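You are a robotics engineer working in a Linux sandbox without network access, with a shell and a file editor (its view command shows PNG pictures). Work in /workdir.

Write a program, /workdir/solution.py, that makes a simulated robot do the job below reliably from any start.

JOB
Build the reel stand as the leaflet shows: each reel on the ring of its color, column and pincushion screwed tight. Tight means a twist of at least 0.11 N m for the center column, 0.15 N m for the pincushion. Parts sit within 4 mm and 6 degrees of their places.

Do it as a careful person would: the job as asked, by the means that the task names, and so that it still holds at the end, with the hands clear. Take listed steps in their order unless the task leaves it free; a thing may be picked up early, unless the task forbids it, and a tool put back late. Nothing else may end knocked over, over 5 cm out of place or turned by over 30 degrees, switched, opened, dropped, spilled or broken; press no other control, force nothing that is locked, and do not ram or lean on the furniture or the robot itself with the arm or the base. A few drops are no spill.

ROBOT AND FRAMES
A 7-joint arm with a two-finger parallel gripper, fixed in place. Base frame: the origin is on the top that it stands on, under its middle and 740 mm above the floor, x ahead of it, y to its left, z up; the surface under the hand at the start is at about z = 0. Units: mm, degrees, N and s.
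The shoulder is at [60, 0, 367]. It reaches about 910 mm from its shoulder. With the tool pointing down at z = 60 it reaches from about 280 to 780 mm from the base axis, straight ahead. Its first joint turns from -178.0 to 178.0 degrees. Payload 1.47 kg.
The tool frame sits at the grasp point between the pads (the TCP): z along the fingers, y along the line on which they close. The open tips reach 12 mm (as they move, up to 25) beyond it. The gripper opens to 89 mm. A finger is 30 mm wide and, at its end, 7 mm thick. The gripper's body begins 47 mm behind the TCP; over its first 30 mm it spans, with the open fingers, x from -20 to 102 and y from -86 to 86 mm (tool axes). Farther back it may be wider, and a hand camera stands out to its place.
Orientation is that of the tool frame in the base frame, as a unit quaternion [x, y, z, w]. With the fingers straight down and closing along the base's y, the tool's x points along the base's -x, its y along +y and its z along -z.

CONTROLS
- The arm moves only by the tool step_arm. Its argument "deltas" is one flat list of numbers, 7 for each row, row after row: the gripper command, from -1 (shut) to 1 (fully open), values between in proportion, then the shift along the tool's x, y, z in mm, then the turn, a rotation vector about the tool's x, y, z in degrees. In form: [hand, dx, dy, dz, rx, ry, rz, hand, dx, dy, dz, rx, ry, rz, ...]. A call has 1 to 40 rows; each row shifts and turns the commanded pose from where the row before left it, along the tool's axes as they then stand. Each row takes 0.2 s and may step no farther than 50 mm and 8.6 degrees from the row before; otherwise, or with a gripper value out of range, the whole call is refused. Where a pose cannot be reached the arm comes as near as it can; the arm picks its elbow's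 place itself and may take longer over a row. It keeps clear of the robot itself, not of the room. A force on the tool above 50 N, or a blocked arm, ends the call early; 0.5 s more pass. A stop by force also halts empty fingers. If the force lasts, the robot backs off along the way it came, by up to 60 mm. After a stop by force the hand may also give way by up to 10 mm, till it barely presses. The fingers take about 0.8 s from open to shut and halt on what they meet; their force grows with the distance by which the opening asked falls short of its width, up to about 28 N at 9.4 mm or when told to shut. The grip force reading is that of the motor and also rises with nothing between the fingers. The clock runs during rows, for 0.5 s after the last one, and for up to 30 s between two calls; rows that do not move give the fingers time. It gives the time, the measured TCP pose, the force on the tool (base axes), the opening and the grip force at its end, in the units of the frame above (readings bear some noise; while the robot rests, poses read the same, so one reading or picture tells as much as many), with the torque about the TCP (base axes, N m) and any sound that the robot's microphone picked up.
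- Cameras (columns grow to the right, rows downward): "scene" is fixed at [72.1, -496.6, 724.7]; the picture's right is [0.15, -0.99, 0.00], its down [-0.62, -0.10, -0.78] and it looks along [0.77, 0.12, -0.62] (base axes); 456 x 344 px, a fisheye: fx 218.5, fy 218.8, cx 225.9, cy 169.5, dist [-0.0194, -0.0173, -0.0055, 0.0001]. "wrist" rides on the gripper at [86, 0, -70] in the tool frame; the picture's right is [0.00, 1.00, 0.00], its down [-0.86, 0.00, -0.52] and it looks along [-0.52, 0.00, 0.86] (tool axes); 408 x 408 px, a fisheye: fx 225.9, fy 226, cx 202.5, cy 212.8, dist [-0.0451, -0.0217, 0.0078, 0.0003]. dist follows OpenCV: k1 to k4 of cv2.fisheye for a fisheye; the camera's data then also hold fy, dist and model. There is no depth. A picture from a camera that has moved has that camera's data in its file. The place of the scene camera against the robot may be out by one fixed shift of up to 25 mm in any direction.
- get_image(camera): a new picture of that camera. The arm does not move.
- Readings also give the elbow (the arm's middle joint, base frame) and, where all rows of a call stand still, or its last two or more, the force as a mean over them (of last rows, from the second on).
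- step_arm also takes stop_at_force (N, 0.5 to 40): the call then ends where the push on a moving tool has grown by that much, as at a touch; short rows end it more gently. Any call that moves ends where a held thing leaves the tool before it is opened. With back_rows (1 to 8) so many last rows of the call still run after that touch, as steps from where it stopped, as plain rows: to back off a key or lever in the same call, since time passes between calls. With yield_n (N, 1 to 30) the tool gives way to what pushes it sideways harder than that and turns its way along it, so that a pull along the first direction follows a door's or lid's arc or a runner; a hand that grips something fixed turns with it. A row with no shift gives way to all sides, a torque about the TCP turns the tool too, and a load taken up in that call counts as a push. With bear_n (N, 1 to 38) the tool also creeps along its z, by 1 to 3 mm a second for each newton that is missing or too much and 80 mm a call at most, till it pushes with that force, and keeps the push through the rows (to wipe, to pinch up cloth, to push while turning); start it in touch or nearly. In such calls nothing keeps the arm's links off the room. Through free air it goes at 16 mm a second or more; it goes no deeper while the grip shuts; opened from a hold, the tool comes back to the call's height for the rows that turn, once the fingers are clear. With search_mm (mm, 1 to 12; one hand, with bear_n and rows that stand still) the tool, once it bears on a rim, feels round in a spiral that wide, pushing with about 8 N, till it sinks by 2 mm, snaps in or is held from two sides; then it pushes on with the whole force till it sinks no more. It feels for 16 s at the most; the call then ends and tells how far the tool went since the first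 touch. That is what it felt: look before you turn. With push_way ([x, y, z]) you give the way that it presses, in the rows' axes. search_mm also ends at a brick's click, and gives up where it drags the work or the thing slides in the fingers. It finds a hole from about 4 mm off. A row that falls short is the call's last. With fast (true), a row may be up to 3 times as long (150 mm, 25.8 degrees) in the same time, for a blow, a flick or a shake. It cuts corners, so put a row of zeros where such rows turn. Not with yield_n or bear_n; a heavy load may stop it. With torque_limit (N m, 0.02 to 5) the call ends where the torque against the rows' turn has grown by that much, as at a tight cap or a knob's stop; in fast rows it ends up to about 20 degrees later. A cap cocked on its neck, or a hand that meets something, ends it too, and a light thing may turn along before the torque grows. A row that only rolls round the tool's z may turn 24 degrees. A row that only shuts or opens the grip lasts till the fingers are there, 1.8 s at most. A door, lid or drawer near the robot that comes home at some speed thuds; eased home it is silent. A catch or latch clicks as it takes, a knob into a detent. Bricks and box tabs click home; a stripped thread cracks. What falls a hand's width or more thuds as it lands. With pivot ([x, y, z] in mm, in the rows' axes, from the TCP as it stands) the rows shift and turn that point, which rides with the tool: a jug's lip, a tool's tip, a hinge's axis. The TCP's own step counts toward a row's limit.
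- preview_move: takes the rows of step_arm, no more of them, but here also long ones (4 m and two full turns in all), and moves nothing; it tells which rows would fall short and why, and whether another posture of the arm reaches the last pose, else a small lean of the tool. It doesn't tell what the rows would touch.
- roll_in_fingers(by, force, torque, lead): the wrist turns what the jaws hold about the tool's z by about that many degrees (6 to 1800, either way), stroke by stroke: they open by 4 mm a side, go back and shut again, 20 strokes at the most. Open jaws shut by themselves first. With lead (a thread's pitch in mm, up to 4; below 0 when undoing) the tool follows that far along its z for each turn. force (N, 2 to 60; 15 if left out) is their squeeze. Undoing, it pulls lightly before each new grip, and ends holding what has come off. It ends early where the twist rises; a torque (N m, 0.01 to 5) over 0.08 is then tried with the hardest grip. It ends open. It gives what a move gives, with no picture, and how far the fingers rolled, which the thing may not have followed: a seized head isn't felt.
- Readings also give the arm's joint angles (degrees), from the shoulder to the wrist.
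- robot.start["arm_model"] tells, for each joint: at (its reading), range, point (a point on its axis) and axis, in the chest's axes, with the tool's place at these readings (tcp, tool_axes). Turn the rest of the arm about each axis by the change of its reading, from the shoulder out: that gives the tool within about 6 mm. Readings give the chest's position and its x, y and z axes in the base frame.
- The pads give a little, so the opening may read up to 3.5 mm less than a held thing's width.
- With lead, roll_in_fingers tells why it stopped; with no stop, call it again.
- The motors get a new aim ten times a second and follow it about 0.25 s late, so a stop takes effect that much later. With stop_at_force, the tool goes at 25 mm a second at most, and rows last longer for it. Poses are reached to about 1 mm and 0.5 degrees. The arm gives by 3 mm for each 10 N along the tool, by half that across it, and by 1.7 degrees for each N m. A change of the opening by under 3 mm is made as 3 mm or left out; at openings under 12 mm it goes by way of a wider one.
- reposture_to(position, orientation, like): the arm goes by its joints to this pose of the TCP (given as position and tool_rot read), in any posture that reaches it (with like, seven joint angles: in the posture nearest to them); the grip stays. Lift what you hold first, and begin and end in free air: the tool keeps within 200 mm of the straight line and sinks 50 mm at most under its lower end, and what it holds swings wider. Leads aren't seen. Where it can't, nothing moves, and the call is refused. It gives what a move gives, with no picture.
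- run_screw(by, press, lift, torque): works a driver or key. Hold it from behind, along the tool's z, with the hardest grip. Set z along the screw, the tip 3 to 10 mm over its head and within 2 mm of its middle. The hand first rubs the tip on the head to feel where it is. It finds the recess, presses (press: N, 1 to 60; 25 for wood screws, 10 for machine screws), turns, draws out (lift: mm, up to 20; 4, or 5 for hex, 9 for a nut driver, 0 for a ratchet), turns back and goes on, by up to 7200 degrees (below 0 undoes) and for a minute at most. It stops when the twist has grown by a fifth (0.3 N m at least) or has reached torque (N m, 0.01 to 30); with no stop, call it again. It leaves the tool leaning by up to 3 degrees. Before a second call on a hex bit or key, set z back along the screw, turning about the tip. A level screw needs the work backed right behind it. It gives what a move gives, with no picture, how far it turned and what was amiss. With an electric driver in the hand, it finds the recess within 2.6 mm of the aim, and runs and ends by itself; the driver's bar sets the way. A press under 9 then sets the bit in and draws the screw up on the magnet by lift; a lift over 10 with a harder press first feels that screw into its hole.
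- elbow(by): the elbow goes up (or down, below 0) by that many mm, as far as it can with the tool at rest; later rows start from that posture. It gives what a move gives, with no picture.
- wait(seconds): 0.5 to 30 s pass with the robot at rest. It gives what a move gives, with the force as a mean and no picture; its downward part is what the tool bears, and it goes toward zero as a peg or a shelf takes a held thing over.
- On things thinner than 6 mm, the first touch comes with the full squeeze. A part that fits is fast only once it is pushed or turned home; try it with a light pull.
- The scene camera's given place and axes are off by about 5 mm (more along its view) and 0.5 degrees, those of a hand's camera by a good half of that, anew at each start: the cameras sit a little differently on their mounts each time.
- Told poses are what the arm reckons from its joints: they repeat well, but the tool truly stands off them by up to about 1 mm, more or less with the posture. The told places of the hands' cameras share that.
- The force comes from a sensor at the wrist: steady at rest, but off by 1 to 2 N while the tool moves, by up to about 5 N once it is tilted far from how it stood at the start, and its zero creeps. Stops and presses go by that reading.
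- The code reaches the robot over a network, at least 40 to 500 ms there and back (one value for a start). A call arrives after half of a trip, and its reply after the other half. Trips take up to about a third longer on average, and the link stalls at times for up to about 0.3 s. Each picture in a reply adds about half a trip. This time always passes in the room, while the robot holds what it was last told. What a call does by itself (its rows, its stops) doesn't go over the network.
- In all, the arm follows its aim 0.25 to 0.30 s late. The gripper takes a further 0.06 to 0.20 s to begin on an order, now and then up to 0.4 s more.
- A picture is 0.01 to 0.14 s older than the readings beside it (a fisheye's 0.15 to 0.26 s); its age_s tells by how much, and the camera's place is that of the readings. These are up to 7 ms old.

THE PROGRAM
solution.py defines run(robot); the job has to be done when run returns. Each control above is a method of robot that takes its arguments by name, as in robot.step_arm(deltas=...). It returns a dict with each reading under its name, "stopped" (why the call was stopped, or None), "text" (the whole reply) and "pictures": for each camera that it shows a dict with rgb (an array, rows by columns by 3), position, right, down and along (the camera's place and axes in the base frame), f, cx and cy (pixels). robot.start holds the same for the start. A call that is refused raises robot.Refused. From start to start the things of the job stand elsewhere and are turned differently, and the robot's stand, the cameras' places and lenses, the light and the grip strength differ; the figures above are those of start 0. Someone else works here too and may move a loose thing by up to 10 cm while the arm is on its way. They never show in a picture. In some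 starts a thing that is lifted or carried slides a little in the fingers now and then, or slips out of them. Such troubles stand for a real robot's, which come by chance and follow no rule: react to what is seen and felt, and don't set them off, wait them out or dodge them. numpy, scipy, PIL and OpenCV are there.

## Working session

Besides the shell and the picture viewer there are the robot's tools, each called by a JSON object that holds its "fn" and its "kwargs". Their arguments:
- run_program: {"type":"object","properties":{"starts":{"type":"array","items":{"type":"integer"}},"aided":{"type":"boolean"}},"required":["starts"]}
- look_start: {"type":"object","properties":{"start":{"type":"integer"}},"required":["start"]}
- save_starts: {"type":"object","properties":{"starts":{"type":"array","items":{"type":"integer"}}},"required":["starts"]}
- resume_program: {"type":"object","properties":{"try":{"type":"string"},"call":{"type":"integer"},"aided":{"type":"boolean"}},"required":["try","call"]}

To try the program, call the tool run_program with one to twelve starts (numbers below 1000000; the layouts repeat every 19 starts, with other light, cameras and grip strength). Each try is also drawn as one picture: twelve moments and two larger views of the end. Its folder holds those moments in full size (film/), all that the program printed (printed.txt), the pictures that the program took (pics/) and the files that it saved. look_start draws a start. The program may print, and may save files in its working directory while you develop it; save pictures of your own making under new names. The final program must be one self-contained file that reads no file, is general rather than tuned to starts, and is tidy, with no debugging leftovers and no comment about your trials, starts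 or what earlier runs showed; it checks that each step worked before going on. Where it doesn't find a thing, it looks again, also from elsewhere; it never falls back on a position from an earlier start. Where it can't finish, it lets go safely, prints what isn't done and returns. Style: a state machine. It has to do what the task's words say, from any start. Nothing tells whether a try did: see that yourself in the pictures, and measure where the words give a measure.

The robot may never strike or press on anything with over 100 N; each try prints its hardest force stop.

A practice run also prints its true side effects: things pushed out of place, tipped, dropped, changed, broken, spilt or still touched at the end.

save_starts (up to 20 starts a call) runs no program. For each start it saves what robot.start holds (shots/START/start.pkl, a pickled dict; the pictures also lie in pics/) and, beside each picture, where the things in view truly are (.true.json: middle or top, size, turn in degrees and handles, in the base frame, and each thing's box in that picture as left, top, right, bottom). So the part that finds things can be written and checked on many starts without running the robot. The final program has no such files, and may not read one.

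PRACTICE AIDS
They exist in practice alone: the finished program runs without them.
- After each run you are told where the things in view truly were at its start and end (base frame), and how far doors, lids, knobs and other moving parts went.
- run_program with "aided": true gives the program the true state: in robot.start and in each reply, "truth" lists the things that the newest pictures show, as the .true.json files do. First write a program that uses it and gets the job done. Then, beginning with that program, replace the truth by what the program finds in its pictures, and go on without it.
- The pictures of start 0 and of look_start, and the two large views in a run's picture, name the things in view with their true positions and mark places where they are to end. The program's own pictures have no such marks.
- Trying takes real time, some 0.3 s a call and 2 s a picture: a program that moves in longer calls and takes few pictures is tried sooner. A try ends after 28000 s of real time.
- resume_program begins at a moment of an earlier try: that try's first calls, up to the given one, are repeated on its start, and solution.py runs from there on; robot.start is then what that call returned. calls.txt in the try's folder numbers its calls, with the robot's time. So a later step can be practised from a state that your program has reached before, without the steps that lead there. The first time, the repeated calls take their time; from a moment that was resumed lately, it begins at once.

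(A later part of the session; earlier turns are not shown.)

```bash
cd /workdir && cat src/g_room.py
```

```text
# ---------------------------------------------------------------- keeping clear

class Box:
    def __init__(self, middle, half, frame=np.eye(3)):
        self.middle, self.half, self.frame = np.array(middle, float), np.array(half, float), frame
        self.reach = length(self.half)

    def gap(self, points):
        over = abs((points - self.middle) @ self.frame) - self.half
        return length(np.maximum(over, 0)) + np.minimum(over.max(-1), 0)

    def hides(self, points, eye):
        start, rays = (eye - self.middle) @ self.frame, (points - eye) @ self.frame + 1e-9
        low, high = (-self.half - start) / rays, (self.half - start) / rays
        return np.maximum(np.minimum(low, high).max(-1), 0) < np.minimum(np.maximum(low, high).min(-1), 1)


PLINTH = Box([-1, 41, 84], [140, 173, 17])      # the slab that the arm stands on


class Leaflet(Box):
    """The leaning sheet, given by the middle of its front edge and the heading in which it leans."""

    def __init__(self, front, yaw):
        leaning = turn(yaw * UP) @ turn([0, 28.4, 0])
        super().__init__(front + leaning @ [8, 0, 152], [8, 211, 152], leaning)
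        self.front, self.yaw = front, yaw

    def moved(self, shift, spin):
        return Leaflet(self.middle + shift + turn(spin) @ (self.front - self.middle), self.yaw + spin[2])

    def fitted(self, views):
        leaflet = self
        for _ in range(2):
            leaflet = fit(leaflet, views, [8, 8, 0.01, 0.003, 0.003, 2], reaches=(9, 6, 3, 2))
        return leaflet

    def outline(self, view, others=()):
        corners = self.middle + (self.half * [[-1, -1, -1], [-1, 1, -1], [-1, 1, 1], [-1, -1, 1], [-1, -1, -1]]) @ self.frame.T
        points = np.linspace(corners[:-1], corners[1:], 32)[1:-1].reshape(-1, 3)
        keep = view.shows(points)
        return points[keep], np.tile(unit(np.diff(corners, axis=0)), (30, 1))[keep]


def find_leaflet(views, centre):
    """The leaning sheet of the leaflet's size that best fits the paper in the views."""
    plan = floor_plan(centre, 760, 8)
    paper = np.dstack([1.5 * agreement(views, PAPER, plan + h * UP) - agreement(views, TABLE, plan + h * UP)
                       for h in range(0, 241, 40)])
    middle, found = len(plan) // 2, []
    for yaw in np.arange(0, 360, 1.5):
        turned = cv2.warpAffine(paper, cv2.getRotationMatrix2D((middle, middle), -yaw, 1), paper.shape[:2])
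        strip, end = cv2.blur(turned, (51, 1)), cv2.blur(turned, (5, 1))
        sheet = np.mean([np.roll(strip[..., k], -max(3 * k, 2), 0) for k in (0, *range(7))], 0)
        front = np.mean([np.roll(strip[..., 0], k, 0) for k in (1, 3)], 0)
        sides = np.mean([np.roll(end[..., k], (-3 * k, side), (0, 1)) for k in range(4) for side in (-29, 29)], 0)
        score = sheet - 2 * np.maximum(0.3 - sheet, 0) - 0.2 * front - 0.24 * sides
        i, j = np.unravel_index(score.argmax(), score.shape)
        found.append((score[i, j], plan[middle, middle] + turn(yaw * UP) @ [8 * (i - middle), 8 * (j - middle), 0], yaw))
    return Leaflet(*max(found, key=lambda f: f[0])[1:]).fitted(views)


class Ground:
    """Where the table is bare, as the views around a centre show it."""

    def __init__(self, views, centre):
        plan = floor_plan(centre, 600, 10)
        self.corner = plan[0, 0]
        self.bare = (blur(agreement(views, TABLE, plan), 0.7) > 0.55).astype(np.float32)
        self.spots = plan[::2, ::2][cv2.erode(self.bare, np.ones((9, 9)), borderValue=0)[::2, ::2] > 0]

    def gap(self, points):
        return points[..., 2] - 12 * (1 - sample(self.bare, (points - self.corner)[..., 1::-1] / 10))


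def clearance(points, things, pads=0.0):
    """For each set of padded points, its least distance from the things, up to 30."""
    gaps = np.full(points.shape[:-1], 200.0)
    for thing in things:
        near = ((points - thing.middle) ** 2).sum(-1) < (thing.reach + 60) ** 2
        gaps[near] = np.minimum(gaps[near], thing.gap(points[near]))
    return np.minimum((gaps - pads).min(-1), 30)


def hand_points(opening, held=None):
    """Points on the hand and on what it holds, in the tool frame, and a padding for each."""
    parts = [block_points(block, 6 if k in (0, 1, 4, 5) else 15) for k, block in enumerate(hand_blocks(opening))]
    pads = [np.full(len(part), 0.0 if k in (0, 1, 4, 5) else 5.0) for k, part in enumerate(parts)]
    if held:
        parts.append(held.place + held.shape.rims[:, 0] @ held.frame.T)
        pads.append(np.zeros(len(parts[-1])))
    return np.vstack(parts), np.hstack(pads)


def posed(points, places, frames):
    return places[:, None] + points @ frames.swapaxes(1, 2)


FIT, STAND_UP, SHIFT = range(3)             # what a part is picked up for


class Room:
    """What is known to stand on the table, and which poses of the arm suit it."""

    def __init__(self, chain, scene_camera):
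        self.chain, self.camera = chain, Box(scene_camera, [30, 30, 30])
        self.stand = self.leaflet = self.rack = self.ground = None
        self.loose, self.walls = [], []
        self.failed = []                    # poses of the hand that did not work out

    @property
    def screens(self):
        """The fixed things that are cut out of the pictures."""
        return [PLINTH] + [self.leaflet] * bool(self.leaflet)

    def fence(self):
        """Shuts the work place off: behind the leaflet, under the shelf over it, and far to both sides of the foot."""
        frame, foot = turn(self.leaflet.yaw * UP), self.stand.foot.place
        self.walls = [self.camera, Box(self.leaflet.front + frame @ [400, 0, 400], [200, 900, 400], frame),
                      Box(foot + frame @ [280, 0, 700], [200, 900, 100], frame),
                      *(Box(foot + frame @ [0, side * 810, 400], [900, 200, 400], frame) for side in (-1, 1))]

    def bodies(self, skip=None):
        return [body for body in (self.stand.parts if self.stand else []) + self.loose if body is not skip]

    def things(self, skip=None):
        return self.screens + self.walls + [self.rack] * bool(self.rack) + self.bodies(skip)

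    def arm_clearance(self, joints):
        """The distance of the forearm and the wrist from the table and the things on it."""
        points = self.chain.forward(joints)[0]
        flange = points[:, 7] + 190 * unit(points[:, 6] - points[:, 7])
        links = np.concatenate([np.linspace(points[:, 3], points[:, 5], 7, axis=1),
                                np.linspace(points[:, 5], flange, 3, axis=1)], 1)
        return np.minimum(clearance(links, self.things()[1:], 58.0), links[..., 2].min(1) - 70)

    def hand_clearance(self, places, frames, opening, skip=None):
        """The distance of the hand from the things, and of all but its finger tips from the ground."""
        hand, pads = hand_points(opening)
        points = posed(hand, places, frames)
        return np.minimum(clearance(points, self.things(skip), pads), self.ground.gap(points[:, pads > 0]).min(1) - 3)

    def postures(self, places, frames, now):
        """Joint angles for these poses and how awkward each is; without end where it is out of reach."""
        joints, reached = self.chain.inverse(places, frames)
        cost = abs(joints - now).max(1) / 200 + (joints[:, 6] / 140) ** 8 + (joints[:, 4] / 70) ** 2
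        for rise in (0, 60, np.maximum(190 - places[:, 2:], 0)):
            raised, reaches = self.chain.inverse(places + rise * UP, frames, joints)
            reached &= reaches
            cost += (ramp(raised[:, 3], 166, 178) + ramp(raised[:, 3], 60, 30)) / 2 + abs(raised[:, 2]) / 60
            cost += ramp(raised[:, 3], FOLDED - 3.5, FOLDED - 0.5)
        for place, frame in self.failed:
            cost += 4 * (length(places - place) < 75) * ramp(length(turn_between(frame, frames)), 30, 10)
        return joints, np.where(reached & (self.arm_clearance(joints) > 8), cost, np.inf)

    def vantage(self, target, distance, floor, earlier, now, held=None, opening=OPEN):
        """A pose from which the camera sees the target, from another side than the earlier eyes did."""
        yaws, leans, more = combos(np.arange(0, 360, 20), (-35, -20, -8, 5, 20, 35), (0, 70)).T
        frames, (hand, pads) = tool_frame(yaws, leans), hand_points(opening, held)
        ways = frames @ SIGHT
        places = target - (distance + more)[:, None] * ways - frames @ CAMERA
        back = np.maximum(0, floor + 8 - posed(hand, places, frames)[..., 2].min(1)) / -ways[:, 2]
        places = places - back[:, None] * ways
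        eyes = places + frames @ CAMERA
        joints, cost = self.postures(places, frames, now)
        cost += abs(leans) / 30 + (more + back) / 60 + sum(5 * ramp(angle(ways, target - eye), 45, 0) for eye in earlier)
        probes = target + np.array([[0, 0, 0], [12, 0, 0], [-12, 0, 0], [0, 12, 0], [0, -12, 0]])[:, None] + 0 * eyes
        for thing in self.things():
            if thing.gap(target) > 8:
                cost += sum(thing.hides(probe, eyes) for probe in probes) * (1.5 if thing in self.screens else 0.5)
        for k in np.argsort(cost)[:np.isfinite(cost).sum()]:
            if clearance(places[k] + hand @ frames[k].T, self.things(), pads) > 20:
                return places[k], frames[k], joints[k]
        raise Trouble("no place to look from")

    def route(self, start, goal, hand, pads, floor):
        """Postures for the arm to swing through from start to goal. The way is raised till it is clear; if that
        does not help, the arm is drawn in before it swings round."""
        direct = np.linspace(start, goal, int((abs(goal - start) / [45, 45, 45, 45, 90, 50, 150]).max()) + 2)
        drawn_in = np.tile([0.0, -35, 0, 162, 0, 53, 0], (len(direct), 1))
        drawn_in[:, [0, 6]] = np.clip(direct[:, [0, 6]] + direct[:, [2, 4]], -160, 160)
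        low, high = np.sort(self.chain.forward(direct)[0][[0, -1], 7, 2])
        for way, ceiling in ((direct, max(high, HIGH) + 60), (np.vstack([start, drawn_in, goal]), 520)):
            for height in np.arange(low, ceiling, 20):
                postures = np.vstack([start, self.chain.raised(way, height), goal])
                if self.is_clear(postures, hand, pads, floor):
                    return postures[1:][abs(np.diff(postures, axis=0)).max(1) > 0.3]
        raise Trouble("no clear way for the arm")

    def is_clear(self, postures, hand, pads, floor):
        """Whether the arm and its hand keep off all things while they swing through these postures.
        But for the first and the last leg, the hand also stays above the floor."""
        path = np.linspace(postures[:-1], postures[1:], 12, axis=1).reshape(-1, 7)
        links, _, frames = self.chain.forward(path)
        swept = posed(hand, links[:, 7], frames)
        if swept[12:-12, :, 2].min() < floor:
            return False
        for gaps in (self.arm_clearance(path), clearance(swept, self.walls, pads) + 20):
            if gaps.min() < min(gaps[0] - 4, gaps[-1] - 4, 5):
                return False
        gaps = clearance(swept, [thing for thing in self.things() if thing not in self.walls], pads)
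        first, last = np.minimum([gaps[0] - 3, gaps[-1] - 3], 14)
        return gaps[:12].min() > first and gaps[-12:].min() > last and gaps[12:-12].min() > max(min(first, last), 8)

    def grasps(self, body, step, now):
        """Ways to take a body, the best first: cost, lean, pose, joints, opening and the way to lift it."""
        flips = [body.axis] + [-body.axis] * (body.shape is ROD or body.shape in REELS.values())
        ways = []
        for axis in flips:
            frame = turn(bearing(axis) * UP) @ turn([0, angle(axis, UP), 0])
            yaws, leans, heights = combos(np.arange(0, 360, 10), (0, -15, 15, -30, 30, -45, 45, -60, 60, -75, 75, -90, 90), step.grips).T
            frames = frame @ tool_frame(yaws, leans)
            places = body.middle + np.outer(heights - body.shape.height / 2, axis)
            ways += [(p, f, lean, axis, step.grips.index(h)) for p, f, lean, h in zip(places, frames, leans, heights)
                     if f[2, 2] < -0.55 and abs(f[2, 1]) < (0.75 if abs(axis[2]) > 0.5 else 0.55)]
        places, frames, leans, axes, ranks = (np.array(column) for column in zip(*ways))
        tips = block_points(hand_blocks(step.width + 6)[0], 30)
        tips = np.vstack([tips, tips * [1, -1, 1]])
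        ground = body.lowest + (7 if body.shape is PLATE else 0.7 if body.shape is ROD else 2)
        rises = UP - frames[:, :, 1] * frames[:, 2:, 1]
        places += np.maximum(0, ground - posed(tips, places, frames)[..., 2].min(1))[:, None] * rises / rises[:, 2:]
        line = body.place + np.outer(np.arange(0, 61.0 if body.shape is COLUMN else body.shape.height), body.axis)
        local = (line - places[:, None]) @ frames
        cover = ((abs(local[..., 0]) < 15) & (abs(local[..., 2] - tip_reach(step.width) + 18) < 18)).sum(1)
        joints, cost = self.postures(places, frames, now)
        cost += abs(leans) / 25 + angle(frames[:, :, 2], -UP) / 45 + 0.2 * ranks + 2 * ramp(cover, 22, 4) + 3 * abs(frames[:, 2, 1])
        cost += 0.06 * length((places - body.middle)[:, :2]) * (abs(body.axis[2]) < 0.5)
        cost[cover < 4] = np.inf
        keep, found = np.flatnonzero(np.isfinite(cost)), []
        for opening in (min(step.width + 15, OPEN), step.width + 8):
            hand, pads = hand_points(opening)
            gaps = self.hand_clearance(places[keep], frames[keep], opening, body)
            good = (gaps > 0) & (clearance(posed(hand, places[keep], frames[keep]), [body], pads / 2) > 1)
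            for k, gap in zip(keep[good], gaps[good]):
                held = Body(body.shape, body.middle - body.shape.height / 2 * axes[k],
                            body.frame if body.shape.fold else tipped(axes[k]))
                found.append(Grasp(cost[k] + 2.5 * ramp(gap, 12, 1) + (opening < step.width + 9), leans[k], places[k], frames[k],
                                   joints[k], opening, held.within(places[k], frames[k])))
        return sorted(found, key=lambda grasp: grasp.cost)

    def way_out(self, grasp, body):
        """The shift that frees a grasped body from under an overhang, so that it can be lifted; or None."""
        hand, pads = hand_points(grasp.opening, grasp.held)
        points, rises = grasp.place + hand @ grasp.frame.T, np.outer(np.arange(10, 100, 15), UP)[:, None]
        if clearance(points + rises, [PLINTH], pads).min() > 4:
            return np.zeros(3)
        slides, ways = combos((12, 20, 30, 45), bearing(-grasp.frame[:, 2]) + np.array([-30, 0, 30])).T
        shifts = slides[:, None] * (heading(ways) + 0.3 * UP)
        gaps = [clearance(points + shift + rises, self.things(body), pads).min() for shift in shifts]
        return shifts[np.argmax(gaps)] if max(gaps) > 2 else None

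    def placings(self, held, width, goals, now, skip=None):
        """The best of the goals (bodies) for a held part: its cost, the goal, and the hand's pose and joints there."""
        frames = np.array([goal.frame @ held.frame.T for goal in goals])
        places = np.array([goal.place for goal in goals]) - frames @ held.place
        joints, cost = self.postures(places, frames, now)
        gaps = self.hand_clearance(places, frames, width + 9, skip)
        cost = np.where(gaps > 0, cost + 2.5 * ramp(gaps, 12, 0), np.inf)
        cost += [(goal.tilt > 60) * angle(goal.axis, (SHOULDER - goal.place) * [1, 1, 0]) / 40 for goal in goals]
        eyes = places + frames @ CAMERA + 30 * UP
        for body in self.bodies(skip):
            cost += 1.5 * body.hides(np.array([goal.place * [1, 1, 0] + max(goal.place[2], DECK + 8) * UP for goal in goals]), eyes) \
                * (body.gap(goals[0].middle) > 6)
        k = cost.argmin()
        return cost[k], goals[k], places[k], frames[k], joints[k]

    def seats(self, step):
        """The part of a step at its place on the stand, turned in all the ways that fit."""
        foot = self.stand.foot
        return [Body(step.shape, step.spot + step.rest * UP, turn(spin * UP)).carried(foot.place, foot.frame)
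                for spin in range(0, 360, 120 if step.shape.fold else 10)]

    def berths(self, body, near, skip=None):
        """A body, tilted as it is, on the best free spots of the table between the arm's base and the wall."""
        spots, found, inward = self.ground.spots, [], heading(self.leaflet.yaw)
        room = np.min([thing.gap(spots + 25 * UP) for thing in self.things(skip)], 0)
        cost = length(spots - near) / 400 + 3 * ramp(room, 110, 30) + 1.5 * ramp((spots - self.leaflet.front) @ inward, -60, 20)
        cost += abs(length(spots - SHOULDER * [1, 1, 0]) - (560 if body.tilt > 60 else 440)) / 80
        cost += 20 * ramp((spots - SHOULDER) @ inward, -20, -40)
        for _ in range(4):
            spot = spots[cost.argmin()]
            cost += 3 * (length(spots - spot) < 70)
            found += [body.moved((spot - body.middle) * [1, 1, 0] - body.lowest * UP, spin * UP)
                      for spin in np.arange(0, 360, 20) + bearing(SHOULDER - spot) - bearing(body.axis)]
        return found

    def goals(self, purpose, step, part, skip=None):
        """Where a part may go: on the stand, upright on the table, or elsewhere on the table as it lies."""
        if purpose == FIT:
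            return self.seats(step)
        return self.berths(Body(part.shape, part.place) if purpose == STAND_UP else part, part.middle, skip)

    def plan(self, body, step, now):
        """The best grasp of a body, what it is taken for, and the shift that frees it."""
        upright = Body(step.shape, step.grips[0] * UP, turn([180, 0, 0]))
        again = 1.5 + 3 * step.pickups + min(self.placings(upright, step.width, self.seats(step), now, body)[0], 5)
        purposes = [(FIT, 0, step.lean), (STAND_UP, again, 50 if body.shape is not ROD else -1), (SHIFT, again + 2 + 4 * step.pickups, 90)]
        options = [(grasp.cost + extra, purpose, grasp) for grasp in self.grasps(body, step, now)
                   for purpose, extra, lean in purposes if abs(grasp.lean) <= lean]
        best, tried = (np.inf,), set()
        for cost, purpose, grasp in sorted(options, key=lambda option: option[0]):
            kind = (purpose, grasp.lean, round(grasp.held.place[2] / 3))
            if cost < best[0] and kind not in tried and (shift := self.way_out(grasp, body)) is not None:
                tried.add(kind)
                goals = self.goals(purpose, step, grasp.held.carried(grasp.place, grasp.frame), body)
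                best = min(best, (cost + self.placings(grasp.held, step.width, goals, now, body)[0], grasp, purpose, shift),
                           key=lambda plan: plan[0])
        if best[0] == np.inf:
            raise Trouble("the hand cannot get at it")
        return best[1:]


class Grasp:
    """A pose of the hand at a part. Lean is the angle between the two, held the part in the tool frame."""

    def __init__(self, cost, lean, place, frame, joints, opening, held):
        self.cost, self.lean, self.place, self.frame = cost, lean, place, frame
        self.joints, self.opening, self.held = joints, opening, held
```

```bash
cd /workdir && cat src/h_job.py
```

```text
# ---------------------------------------------------------------- the job

NUDGES = np.vstack([np.zeros((2, 3)), 1.4 * heading(144 * np.arange(5)), 2.8 * heading(36 + 154 * np.arange(7))])
LONG = 50                                   # a part that goes on farther than this runs down a rod
FIRM = 0.16                                 # twist beyond tight that marks the end of a thread
PATIENCE = 8                                # failures in one step before the job is given up


class Job:
    """The state machine. Each state is a method that returns the next one."""

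    def __init__(self, robot):
        self.robot, self.arm = robot, Arm(robot)
        self.room, self.steps = Room(self.arm.chain, robot.start["pictures"]["scene"]["position"]), leaflet_steps()
        self.mount, self.floor = np.zeros(6), HIGH
        self.views = []                     # the first, wide views
        self.part = self.held = None        # the part in work: on the table, and in the tool frame
        self.purpose = FIT
        self.haunts, self.blanks = [], []   # where the part is still to be sought, and where it was not

    def run(self):
        state = self.find_foot
        while state:
            try:
                state = state()
            except Exception as trouble:    # a refused call or a fit that breaks down is a failure like any other
                state = None if state == self.park else self.note(trouble)
        print(f"Not done: {', '.join(step.name for step in self.steps)}." if self.steps else "The reel stand is built.")

    @property
    def step(self):
        return self.steps[0]

    def note(self, trouble):
        """Counts a failure and picks the state that deals with it."""
        if not self.steps:
            print(f"The last look at the stand failed: {trouble}.")
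            return self.park
        print(f"{self.step.name}: {trouble}")
        self.step.failures += 1
        if self.step.failures < PATIENCE:
            return self.recover
        return self.give_up if self.step.failures < PATIENCE + 4 else self.park

    # -- moving and looking

    def go(self, place, frame, like):
        """Rises, swings over and sinks to a pose, feeling for what may be in the way."""
        arm = self.arm
        self.room.failed.append((place, frame))
        hand, pads = hand_points(arm.width, self.held)
        above = np.clip(self.floor - (place + hand @ frame.T)[:, 2].min(), 0, 50) * UP
        joints = arm.chain.inverse((place + above)[None], frame[None], like[None])[0][0]
        arm.swing(self.room.route(arm.joints, joints, hand, pads, self.floor))
        if not arm.near(place, frame) and arm.feel(place, 7, 5, frame):
            raise Trouble("something is in the hand's way")
        self.room.failed.pop()

    def snap(self):
        self.arm.rest()
        return View(self.robot.get_image(camera="wrist")["pictures"]["wrist"], self.arm.width, self.mount)

    def inspect(self, target, count, distance=170, screened=True):
        """Views of a place from several sides."""
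        arm, views = self.arm, []
        if not self.held and arm.hand < 1:
            arm.rise(CRUISE + 50)
            arm.grip(OPEN)
        for _ in range(count):
            self.go(*self.room.vantage(target, distance, self.floor, [v.eye for v in views], arm.joints, self.held, arm.width))
            views.append(self.snap().cut_out(self.room.screens) if screened else self.snap())
        return views

    def refit_stand(self, views, others=()):
        """Brings the stand's pose up to date; false if it is no longer there."""
        others, stand = [*others, *self.room.loose], self.room.stand
        stand = fit(stand, views, [2, 2, 0.01, 0.003, 0.003, 2], others, (4, 2, 2))
        if match(stand, views, others)[0] < 0.42:
            return False
        self.room.stand = stand
        return True

    def refit_rods(self, views, others=()):
        """Finds how the rods lean in their holes."""
        foot, *parts = self.room.stand.parts
        for k, rod in enumerate(parts):
            if rod.shape is ROD:
                rest = [foot, *parts[:k], *parts[k + 1:], *others]
                hole = min((foot.place + foot.frame @ at + 10 * UP for at in RINGS.values()), key=lambda h: length(h - rod.place))
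                leans = [Body(ROD, hole, turn(lean)) for lean in combos(*[np.arange(-4.5, 5, 1.5)] * 2, [0]) if length(lean) < 5]
                rod = max(leans, key=lambda body: match(body, views, rest)[0] - 0.01 * body.tilt)
                parts[k] = fit(rod, views, [0.3, 0.3, 0.05, 0.5, 0.5, 0.01], rest, (2, 2))
        self.room.stand = Stand([foot, *parts])

    def refind_stand(self):
        stand = self.room.stand
        views = self.inspect(stand.middle, 3, 300)
        span = combos(np.arange(-12, 13, 3), np.arange(-12, 13, 3), [0])
        tried = [stand] + [stand.moved(foot.middle - stand.middle, turn_between(stand.foot.frame, foot.frame))
                           for _, foot in find(FOOT, views, stand.middle, 200, wanted=2)]
        tried = [s.moved(span[match(s, views, (), span).argmax()]) for s in tried]
        self.room.stand = max((fit(s, views, SLIDING) for s in tried), key=lambda s: match(s, views)[0])
        if not self.refit_stand(views):
            raise Trouble("the stand is not to be seen")

    def refit_loose(self, views, centre):
        """Brings the poses of the loose parts near a centre up to date, and forgets those that are gone."""
        room = self.room
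        for body in [b for b in room.loose if length(b.middle - centre) < 170 and len(best_views(views, b.middle, 2)) > 1]:
            room.loose.remove(body)
            others, near = room.bodies(), best_views(views, body.middle, 3)
            settled = settle(body, near, others)
            if match(settled, near, others)[0] > 0.65 * body.shape.sure:
                room.loose.append(settled)
            else:
                room.loose += [b for score, b in find(body.shape, views, body.middle, 130, others)[:1] if score > 0.8 * body.shape.sure]

    def refit_held(self, view):
        """Finds how the part sits in the fingers, and returns it where it now is."""
        arm = self.arm
        if arm.width < self.step.width - 4:
            raise Trouble("it slipped out of the fingers")
        part = seat_in_fingers(self.held.carried(arm.place, arm.frame), view, arm.place, arm.frame)
        self.held = part.within(arm.place, arm.frame)
        return part

    def hold_at(self, goal, shift=0):
        """The hand's pose that puts the held part at a goal."""
        frame = goal.frame @ self.held.frame.T
        return goal.place + shift - frame @ self.held.place, frame

    def let_go(self):
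        arm = self.arm
        self.held = None
        arm.grip(max(self.step.width + 9, arm.width))
        arm.move(arm.place - 50 * arm.frame[:, 2], step=12)

    # -- states: getting to know the table

    def find_foot(self):
        """Looks down from a fan of high poses till the foot and the leaflet are found."""
        arm, room = self.arm, self.room
        around = bearing(arm.place - SHOULDER)
        yaws = [yaw for yaw in around % 30 + np.arange(-150, 121, 30) if abs(yaw) < 125]
        room.stand, room.leaflet, room.walls, self.floor = None, None, [], HIGH
        arm.rise(HIGH - 40)
        self.views = [self.snap()]
        while yaws:
            yaw = min(yaws, key=lambda a: abs(a - around) + 0.2 * abs(a))
            yaws.remove(yaw)
            place, frame = SHOULDER * [1, 1, 0] + 330 * heading(yaw) + 335 * UP, tool_frame(yaw, 22)
            posture = arm.chain.inverse(place[None], frame[None])[0][0]
            arm.swing(np.linspace(arm.joints, posture, int(abs(posture - arm.joints).max() / 50) + 2)[1:])
            self.views.append(self.snap())
            if len(self.views) > 2 and not room.stand:
                for score, foot in find(FOOT, self.views, SHOULDER, 760)[:1]:
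                    if score > FOOT.sure and len(best_views(self.views, foot.top, 2)) > 1:
                        room.stand, around = Stand([foot]), bearing(foot.place + 170 * foot.frame[:, 0] - SHOULDER)
            if len(self.views) > 3 and room.stand:
                leaflet = find_leaflet(self.views, room.stand.middle * [1, 1, 0])
                enough = 0.6 if any(abs(a - around) < 60 for a in yaws) else 0.4
                if edge_match(leaflet, self.views)[0] > enough and len(best_views(self.views, leaflet.front, 2)) > 1:
                    room.leaflet = leaflet
                    room.fence()
                    break
        if not room.leaflet:
            raise Trouble(f"the {'leaflet' if room.stand else 'foot'} is not to be seen")
        self.floor = CRUISE
        return self.measure_foot

    def measure_foot(self):
        """Close views of the foot give its pose, the camera's seat on its mount and the leaflet's edge."""
        room, foot = self.room, self.room.stand.foot
        near = self.inspect(foot.top, 4, screened=False)
        if match(settle(foot, near), near)[0] < 0.6:
            raise Trouble("the foot is not where it was")
        foot = settle(foot, near)
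        wide = [view for view in self.views if match(settle(foot, [view]), [view])[0] > 0.7]
        self.mount, foot, error = calibrate(foot, near + wide, self.mount)
        if error > 0.45:
            raise Trouble("the views of the foot do not agree")
        room.stand, self.views = Stand([foot]), near + self.views
        for view in self.views:
            view.remount(self.mount)
        self.views += self.inspect(room.leaflet.front, 1, 260, screened=False)
        room.leaflet = room.leaflet.fitted(self.views)
        room.fence()
        return self.survey

    def survey(self):
        """Finds the parts on both sides of the foot, and the bare places on the table."""
        room, foot = self.room, self.room.stand.foot
        views = [view.cut_out(room.screens) for view in self.views]
        for side in (-230, 230):
            views += self.inspect(foot.place + side * foot.frame[:, 1], 3, 300)
        room.loose = []
        for shape in (CUSHION, PLATE, *REELS.values(), ROD, COLUMN, THIMBLE):
            wanted = 3 if shape is ROD else 1
            room.loose += [body for score, body in find(shape, views, foot.place, 500, room.bodies(), wanted)[:wanted]
                           if score > 0.65 * shape.sure]
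        rods = np.array([body.place for body in room.loose if body.shape is ROD and body.tilt < 10]).reshape(-1, 3)
        if len(rods) > 1:
            row = max((a - b for a in rods for b in rods), key=length)
            room.rack = Box(rods.mean(0) * [1, 1, 0] + 16 * UP, [min(length(row), 100) / 2 + 28, 14, 16], turn(bearing(row) * UP))
        room.ground, self.views = Ground(views, foot.place), []
        return self.begin_step

    # -- states: fetching a part

    def begin_step(self):
        if not self.steps:
            return self.review
        foot = self.room.stand.foot
        self.haunts = [foot.place + foot.frame @ [x, y, 0] for x, y in
                       ((0, -230), (0, 230), (0, 0), (-200, -300), (-200, 300), (0, 480), (0, -480), (220, 200), (-250, 0))]
        self.blanks = []
        return self.locate

    def locate(self):
        """Looks closely at the place where the part is thought to be."""
        room, shape = self.room, self.step.shape
        guesses = [body for body in room.loose if body.shape is shape]
        if not guesses:
            return self.seek
        guess = min(guesses, key=lambda body: body.tilt * 9 + length(body.middle - room.stand.middle))
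        views = self.inspect(guess.middle, 3)
        room.loose.remove(guess)
        self.refit_loose(views, guess.middle)
        if length(guess.middle - room.stand.middle) < 190 and not self.refit_stand(views):
            self.refind_stand()
        for score, self.part in find(shape, views, guess.middle, 130, room.bodies())[:1]:
            moved = length(self.part.middle - guess.middle)
            if score > shape.sure * (0.9 - 0.03 * self.step.failures - 0.25 * ramp(moved, 8, 4)):
                room.loose.append(self.part)
                return self.pick if moved < 45 else self.locate
        self.blanks.append(guess.middle)
        if len(self.blanks) == 1:
            self.haunts.insert(0, guess.middle * [1, 1, 0])
        return self.locate

    def seek(self):
        """Searches the next piece of the table for the part."""
        room, shape = self.room, self.step.shape
        if not self.haunts:
            raise Trouble("it is not to be seen")
        centre = self.haunts.pop(0)
        try:
            views = self.inspect(centre, 3, 260)
        except Trouble:
            return self.seek
        room.loose += [body for score, body in find(shape, views, centre, 300, room.bodies(), 2)
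                       if score > 0.65 * shape.sure and all(length(body.middle - blank) > 20 for blank in self.blanks)][:1]
        return self.locate

    def pick(self):
        """Takes the part, after a last look that it is still there."""
        arm, room, step = self.arm, self.room, self.step
        grasp, self.purpose, way_out = room.plan(self.part, step, arm.joints)
        step.pickups += 1
        if step.pickups > PATIENCE:
            raise Trouble("it does not come to lie well")
        arm.grip(grasp.opening)
        ahead = grasp.frame[:, 2]
        self.go(grasp.place - 45 * ahead, grasp.frame, grasp.joints)
        view, others = self.snap(), room.bodies(self.part)
        seen = fit(self.part, [view], [0.5, 0.5, 0.01, 0.003, 0.003, 0.3], others)
        place = grasp.place + seen.middle - self.part.middle
        if match(seen, [view], others)[0] < 0.5 * step.shape.sure / (1 + step.failures) or length(place - grasp.place) > 3.5:
            raise Trouble("it has moved")
        room.failed.append((grasp.place, grasp.frame))
        if arm.feel(place, 4, 4, grasp.frame):
            if length(arm.place - place) > 12:
                raise Trouble("the fingers met something above it")
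            arm.move(arm.place - (1.5 + tip_reach(step.width) - tip_reach(grasp.opening)) * ahead)
        arm.grip(0)
        if abs(arm.width - step.width) > 3:
            arm.grip(grasp.opening)
            raise Trouble("the fingers missed it")
        held = grasp.held.carried(place, grasp.frame).within(arm.place, arm.frame)
        self.held = held.moved(-held.middle * [0, 1, 0], unit(np.cross(held.axis, held.axis * [1, 0, 1])) * angle(held.axis, held.axis * [1, 0, 1]))
        room.loose.remove(self.part)
        room.failed.pop()
        if way_out.any():
            arm.move(arm.place + way_out, step=6)
        arm.rise(arm.place[2] + 35, 10)
        return self.insert if self.purpose == FIT else self.set_down

    def set_down(self):
        """Puts the part on a free spot, from where it can be taken better."""
        arm, room, step = self.arm, self.room, self.step
        part = self.refit_held(self.snap())
        cost, goal, place, frame, joints = room.placings(self.held, step.width, room.goals(self.purpose, step, part), arm.joints)
        if cost == np.inf:
            raise Trouble("there is no room to put it down")
        self.go(place + 35 * UP, frame, joints)
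        self.refit_held(self.snap())
        place, frame = self.hold_at(goal)
        arm.move(place + 25 * UP, frame)
        if not arm.feel(place - 25 * UP, 2.5, 1.5) or arm.place[2] > place[2] + 12 + 3 * step.failures:
            room.ground.spots = room.ground.spots[length(room.ground.spots - goal.middle * [1, 1, 0]) > 70]
            raise Trouble("the spot is no bare table")
        part = self.held.carried(arm.place, arm.frame)
        room.loose.append(part.moved(-part.lowest * UP))
        arm.move(arm.place + 0.5 * UP)
        self.let_go()
        return self.locate

    # -- states: putting a part on

    def line_up(self, seat, height, nudge):
        """Brings the held part over its seat (given on the foot) by sight. Returns the seat and the way from it
        to where the part enters."""
        arm, room = self.arm, self.room
        for _ in range(3):
            view = self.snap()
            part = self.refit_held(view)
            if not self.refit_stand([view], [part]):
                self.refind_stand()
                raise Trouble("the stand has moved")
            goal, mouth = seat.carried(room.stand.foot.place, room.stand.foot.frame), np.zeros(3)
            for rod in room.stand.parts:
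                if rod.shape is ROD and seat.shape in REELS.values() and length((rod.place - goal.place)[:2]) < 10:
                    mouth = (rod.top - goal.place) * [1, 1, 0]
            place, frame = self.hold_at(goal, mouth + nudge + (height - goal.place[2]) * UP)
            done = length((place - arm.place)[:2]) < 1.5 and abs(place[2] - arm.place[2]) < 3
            if arm.feel(place, 4, 4, frame):
                raise Trouble("it touched too early")
            if done:
                break
        return goal, mouth + nudge

    def lower(self, goal, mouth):
        """Lowers the held part from over its mouth toward its goal, and returns how far above that it stops.
        Where it sticks halfway, it is shifted a little, or turned if it has more holes than one."""
        arm, step = self.arm, self.step
        depth, spins = step.entry - step.rest, (2.5, -2.5, 5, -5, 0, 0, 3.5, -3.5, 7, -7)
        legs = [mouth + (depth - 12) * UP, 0.7 * mouth + 20 * UP] if depth > LONG else []
        end, frame = self.hold_at(goal, (0 if legs else mouth) - 3 * UP)
        if not any(arm.feel(self.hold_at(goal, leg)[0], 3, 3) for leg in legs):
            arm.feel(end, 3, 2)
        for k, spin in enumerate(spins):
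            above = self.held.carried(arm.place, arm.frame).place[2] - step.rest
            if not 4 < above < depth - 14:
                break
            turned = goal.moved(0, spin * UP * bool(step.shape.fold))
            place, twisted = self.hold_at(turned, 2.5 * heading(137 * k) if legs else mouth + 0.2 * min(k, 4) * heading(137 * k))
            arm.move(arm.place + 2 * UP)
            arm.move(place + (above + 2) * UP, twisted)
            if not arm.feel(place + (above - 6) * UP, 3, 2):
                arm.feel(end, 3, 2, frame)
        return self.held.carried(arm.place, arm.frame).place[2] - step.rest

    def insert(self):
        """Lowers the part onto its seat; where it lands on a rim, tries again close by."""
        arm, room, step = self.arm, self.room, self.step
        depth, highest = step.entry - step.rest, -np.inf
        for attempt, nudge in enumerate(NUDGES):
            if attempt and depth > LONG:
                views = self.inspect(room.stand.foot.place + 85 * UP, 2)
                self.refit_stand(views)
                self.refit_rods(views)
            if not attempt or depth > LONG:
                cost, goal, place, frame, joints = room.placings(self.held, step.width, room.seats(step), arm.joints)
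                if cost == np.inf:
                    raise Trouble("the hand has no room at the stand")
                seat = goal.within(room.stand.foot.place, room.stand.foot.frame)
                self.go(place + (depth + 40) * UP, frame, joints)
            goal, mouth = self.line_up(seat, step.entry + 12, nudge)
            if step.lead and (angle(self.held.axis, -UP) > 4 or abs(self.held.place[0]) > 3):
                raise Trouble("it sits askew in the fingers")
            above = self.lower(goal, mouth)
            if arm.width < step.width - 4:
                raise Trouble("it slipped out of the fingers")
            if above < min(4, depth / 2) or above < min(7, highest - 0.8 * depth):
                arm.move(arm.place + 0.5 * UP)
                if step.lead:
                    return self.screw
                self.let_go()
                return self.check
            highest = max(highest, above)
            arm.feel(arm.place + (depth + 12 - above) * UP, 8, 4)
        raise Trouble("it does not go on")

    def centre_on_screw(self, back=0):
        """Opens the fingers and sets the hand on the axis of the stand, rolled back by some degrees."""
        arm = self.arm
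        arm.grip(self.step.width + 9)
        frame = tipped(-arm.frame[:, 2]).T @ arm.frame @ turn(-back * UP)
        arm.follow([(self.room.stand.foot.place + arm.place[2] * UP, frame)])

    def screw(self):
        """Runs the part down its thread, a few strokes at a time, till the twist rises."""
        arm, step = self.arm, self.step
        self.held, turns = None, (step.rest - step.home) / step.lead + 2
        for by in [120] + [360] * int(turns + 0.5):
            arm.read(self.robot.roll_in_fingers(by=by, force=20, torque=0.13, lead=step.lead))
            stopped = arm.stopped
            self.centre_on_screw()
            if stopped and by > 120:
                break
        return self.tighten

    def tighten(self):
        """Twists with the hardest grip till the part comes to a firm stop, and reads the twist at the wrist."""
        arm, step = self.arm, self.step
        for _ in range(3):
            self.centre_on_screw(back=70 * (arm.joints[6] > 100))
            slack, twists = arm.twist, []
            arm.grip(0)
            for _ in range(20):
                arm.follow([(arm.aim[0], arm.aim[1] @ turn(1.5 * UP))])
                twists.append(slack - arm.twist)
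                if arm.stopped or twists[-1] > step.tight + FIRM:
                    break
            step.twist = max(twists)
            if step.twist > step.tight + FIRM:
                break
        self.let_go()
        return self.check

    def check(self):
        """Looks whether the part of this step sits at its place."""
        room, step = self.room, self.step
        foot = room.stand.foot
        views = self.inspect(foot.place + foot.frame @ step.spot + (step.home + step.shape.height / 2) * UP, 2)
        seat = room.seats(step)[0].moved((step.home - step.rest) * UP)
        if not self.refit_stand(views, [seat]):
            self.refind_stand()
            return self.check
        seat = room.seats(step)[0].moved((step.home - step.rest) * UP)
        rises = np.outer(np.arange(0, step.rest - step.home + 1), UP)
        part = seat.moved(rises[match(seat, views, room.stand.parts, rises).argmax()])
        for _ in range(2):
            part = fit(part, views, [1, 1, 0.3, 2, 2, 1] if step.shape is ROD else [1, 1, 0.7, 0.5, 0.5, 1], room.stand.parts)
        off = part.middle - seat.middle
        if match(part, views, room.stand.parts)[0] < 0.7 * step.shape.sure or length(off[:2]) > 3.8 or part.tilt > 8:
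            print(f"{step.name}: not at its place")
            step.failures += 1
            return self.begin_step if step.failures < PATIENCE else self.give_up
        if step.lead and (off[2] > 3 or step.twist < 1.15 * step.tight):
            self.part = part
            return self.take_up_screw
        print(f"{step.name}: in place, {length(off):.1f} mm and {part.tilt:.1f} degrees off"
              + f", tightened with {step.twist:.2f} N m" * bool(step.lead))
        room.stand = Stand(room.stand.parts + [part if step.shape is ROD else seat])
        if PLATE not in [body.shape for body in room.stand.parts]:
            self.refit_rods(views)
        room.loose = [body for body in room.loose if body.shape is not step.shape or step.shape is ROD]
        room.failed = []
        self.steps.pop(0)
        return self.begin_step

    def take_up_screw(self):
        """Goes back to a part that sits on its thread but is not yet tight."""
        arm, room, step = self.arm, self.room, self.step
        step.failures += 1
        if step.failures >= PATIENCE:
            return self.give_up
        held = Body(step.shape, step.grips[0] * UP, turn([180, 0, 0]))
        cost, _, place, frame, joints = room.placings(held, step.width, room.seats(step), arm.joints)
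        place = place + (self.part.place[2] - step.rest) * UP
        arm.grip(step.width + 15)
        self.go(place + 70 * UP, frame, joints)
        if arm.feel(place, 4, 4):
            raise Trouble("the fingers met something above it")
        return self.screw

    # -- states: trouble and the end

    def recover(self):
        """Gets clear after a failure and goes on from what is found."""
        arm, room, step = self.arm, self.room, self.step
        if not room.ground:
            return self.find_foot
        arm.rest(2)
        if self.held and arm.width > step.width - 4:
            arm.rise(min(arm.place[2] + 30, 200), 10)
            if self.purpose == FIT and (step.failures % 2 or step.shape is ROD):
                return self.insert
            self.purpose = STAND_UP if step.failures % 4 < 3 else SHIFT
            return self.set_down
        self.begin_step()
        if self.held:
            self.haunts.insert(0, arm.place * [1, 1, 0])
        dropped, self.held = self.held, None
        if arm.place[2] < CRUISE + 60:
            self.let_go()
        if length((arm.place - room.stand.middle)[:2]) < 110 and (dropped or step.lead):
            step.failures -= 1
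            return self.check
        return self.locate

    def review(self):
        """A last look at the whole stand."""
        stand = self.room.stand
        views = self.inspect(stand.middle + 50 * UP, 4, 200)
        self.refit_stand(views)
        for part in self.room.stand.parts[1:]:
            others = self.room.bodies(part)
            if part.shape not in (ROD, COLUMN) and match(part, views, others)[0] < 0.5 * part.shape.sure:
                print(f"The {part.shape.name} no longer shows at its place.")
        return self.park

    def give_up(self):
        """Puts down what is held: on a free spot or, failing that, on what lies below."""
        arm, step = self.arm, self.step
        if self.held and arm.width > step.width - 4:
            self.purpose = SHIFT if step.failures % 2 else STAND_UP
            if step.failures < PATIENCE + 3:
                self.set_down()
            elif arm.feel(arm.place * [1, 1, 0], 3, 4):
                self.let_go()
        return self.park

    def park(self):
        self.arm.rise(HIGH - 40)
        return None


def run(robot):
    Job(robot).run()
```

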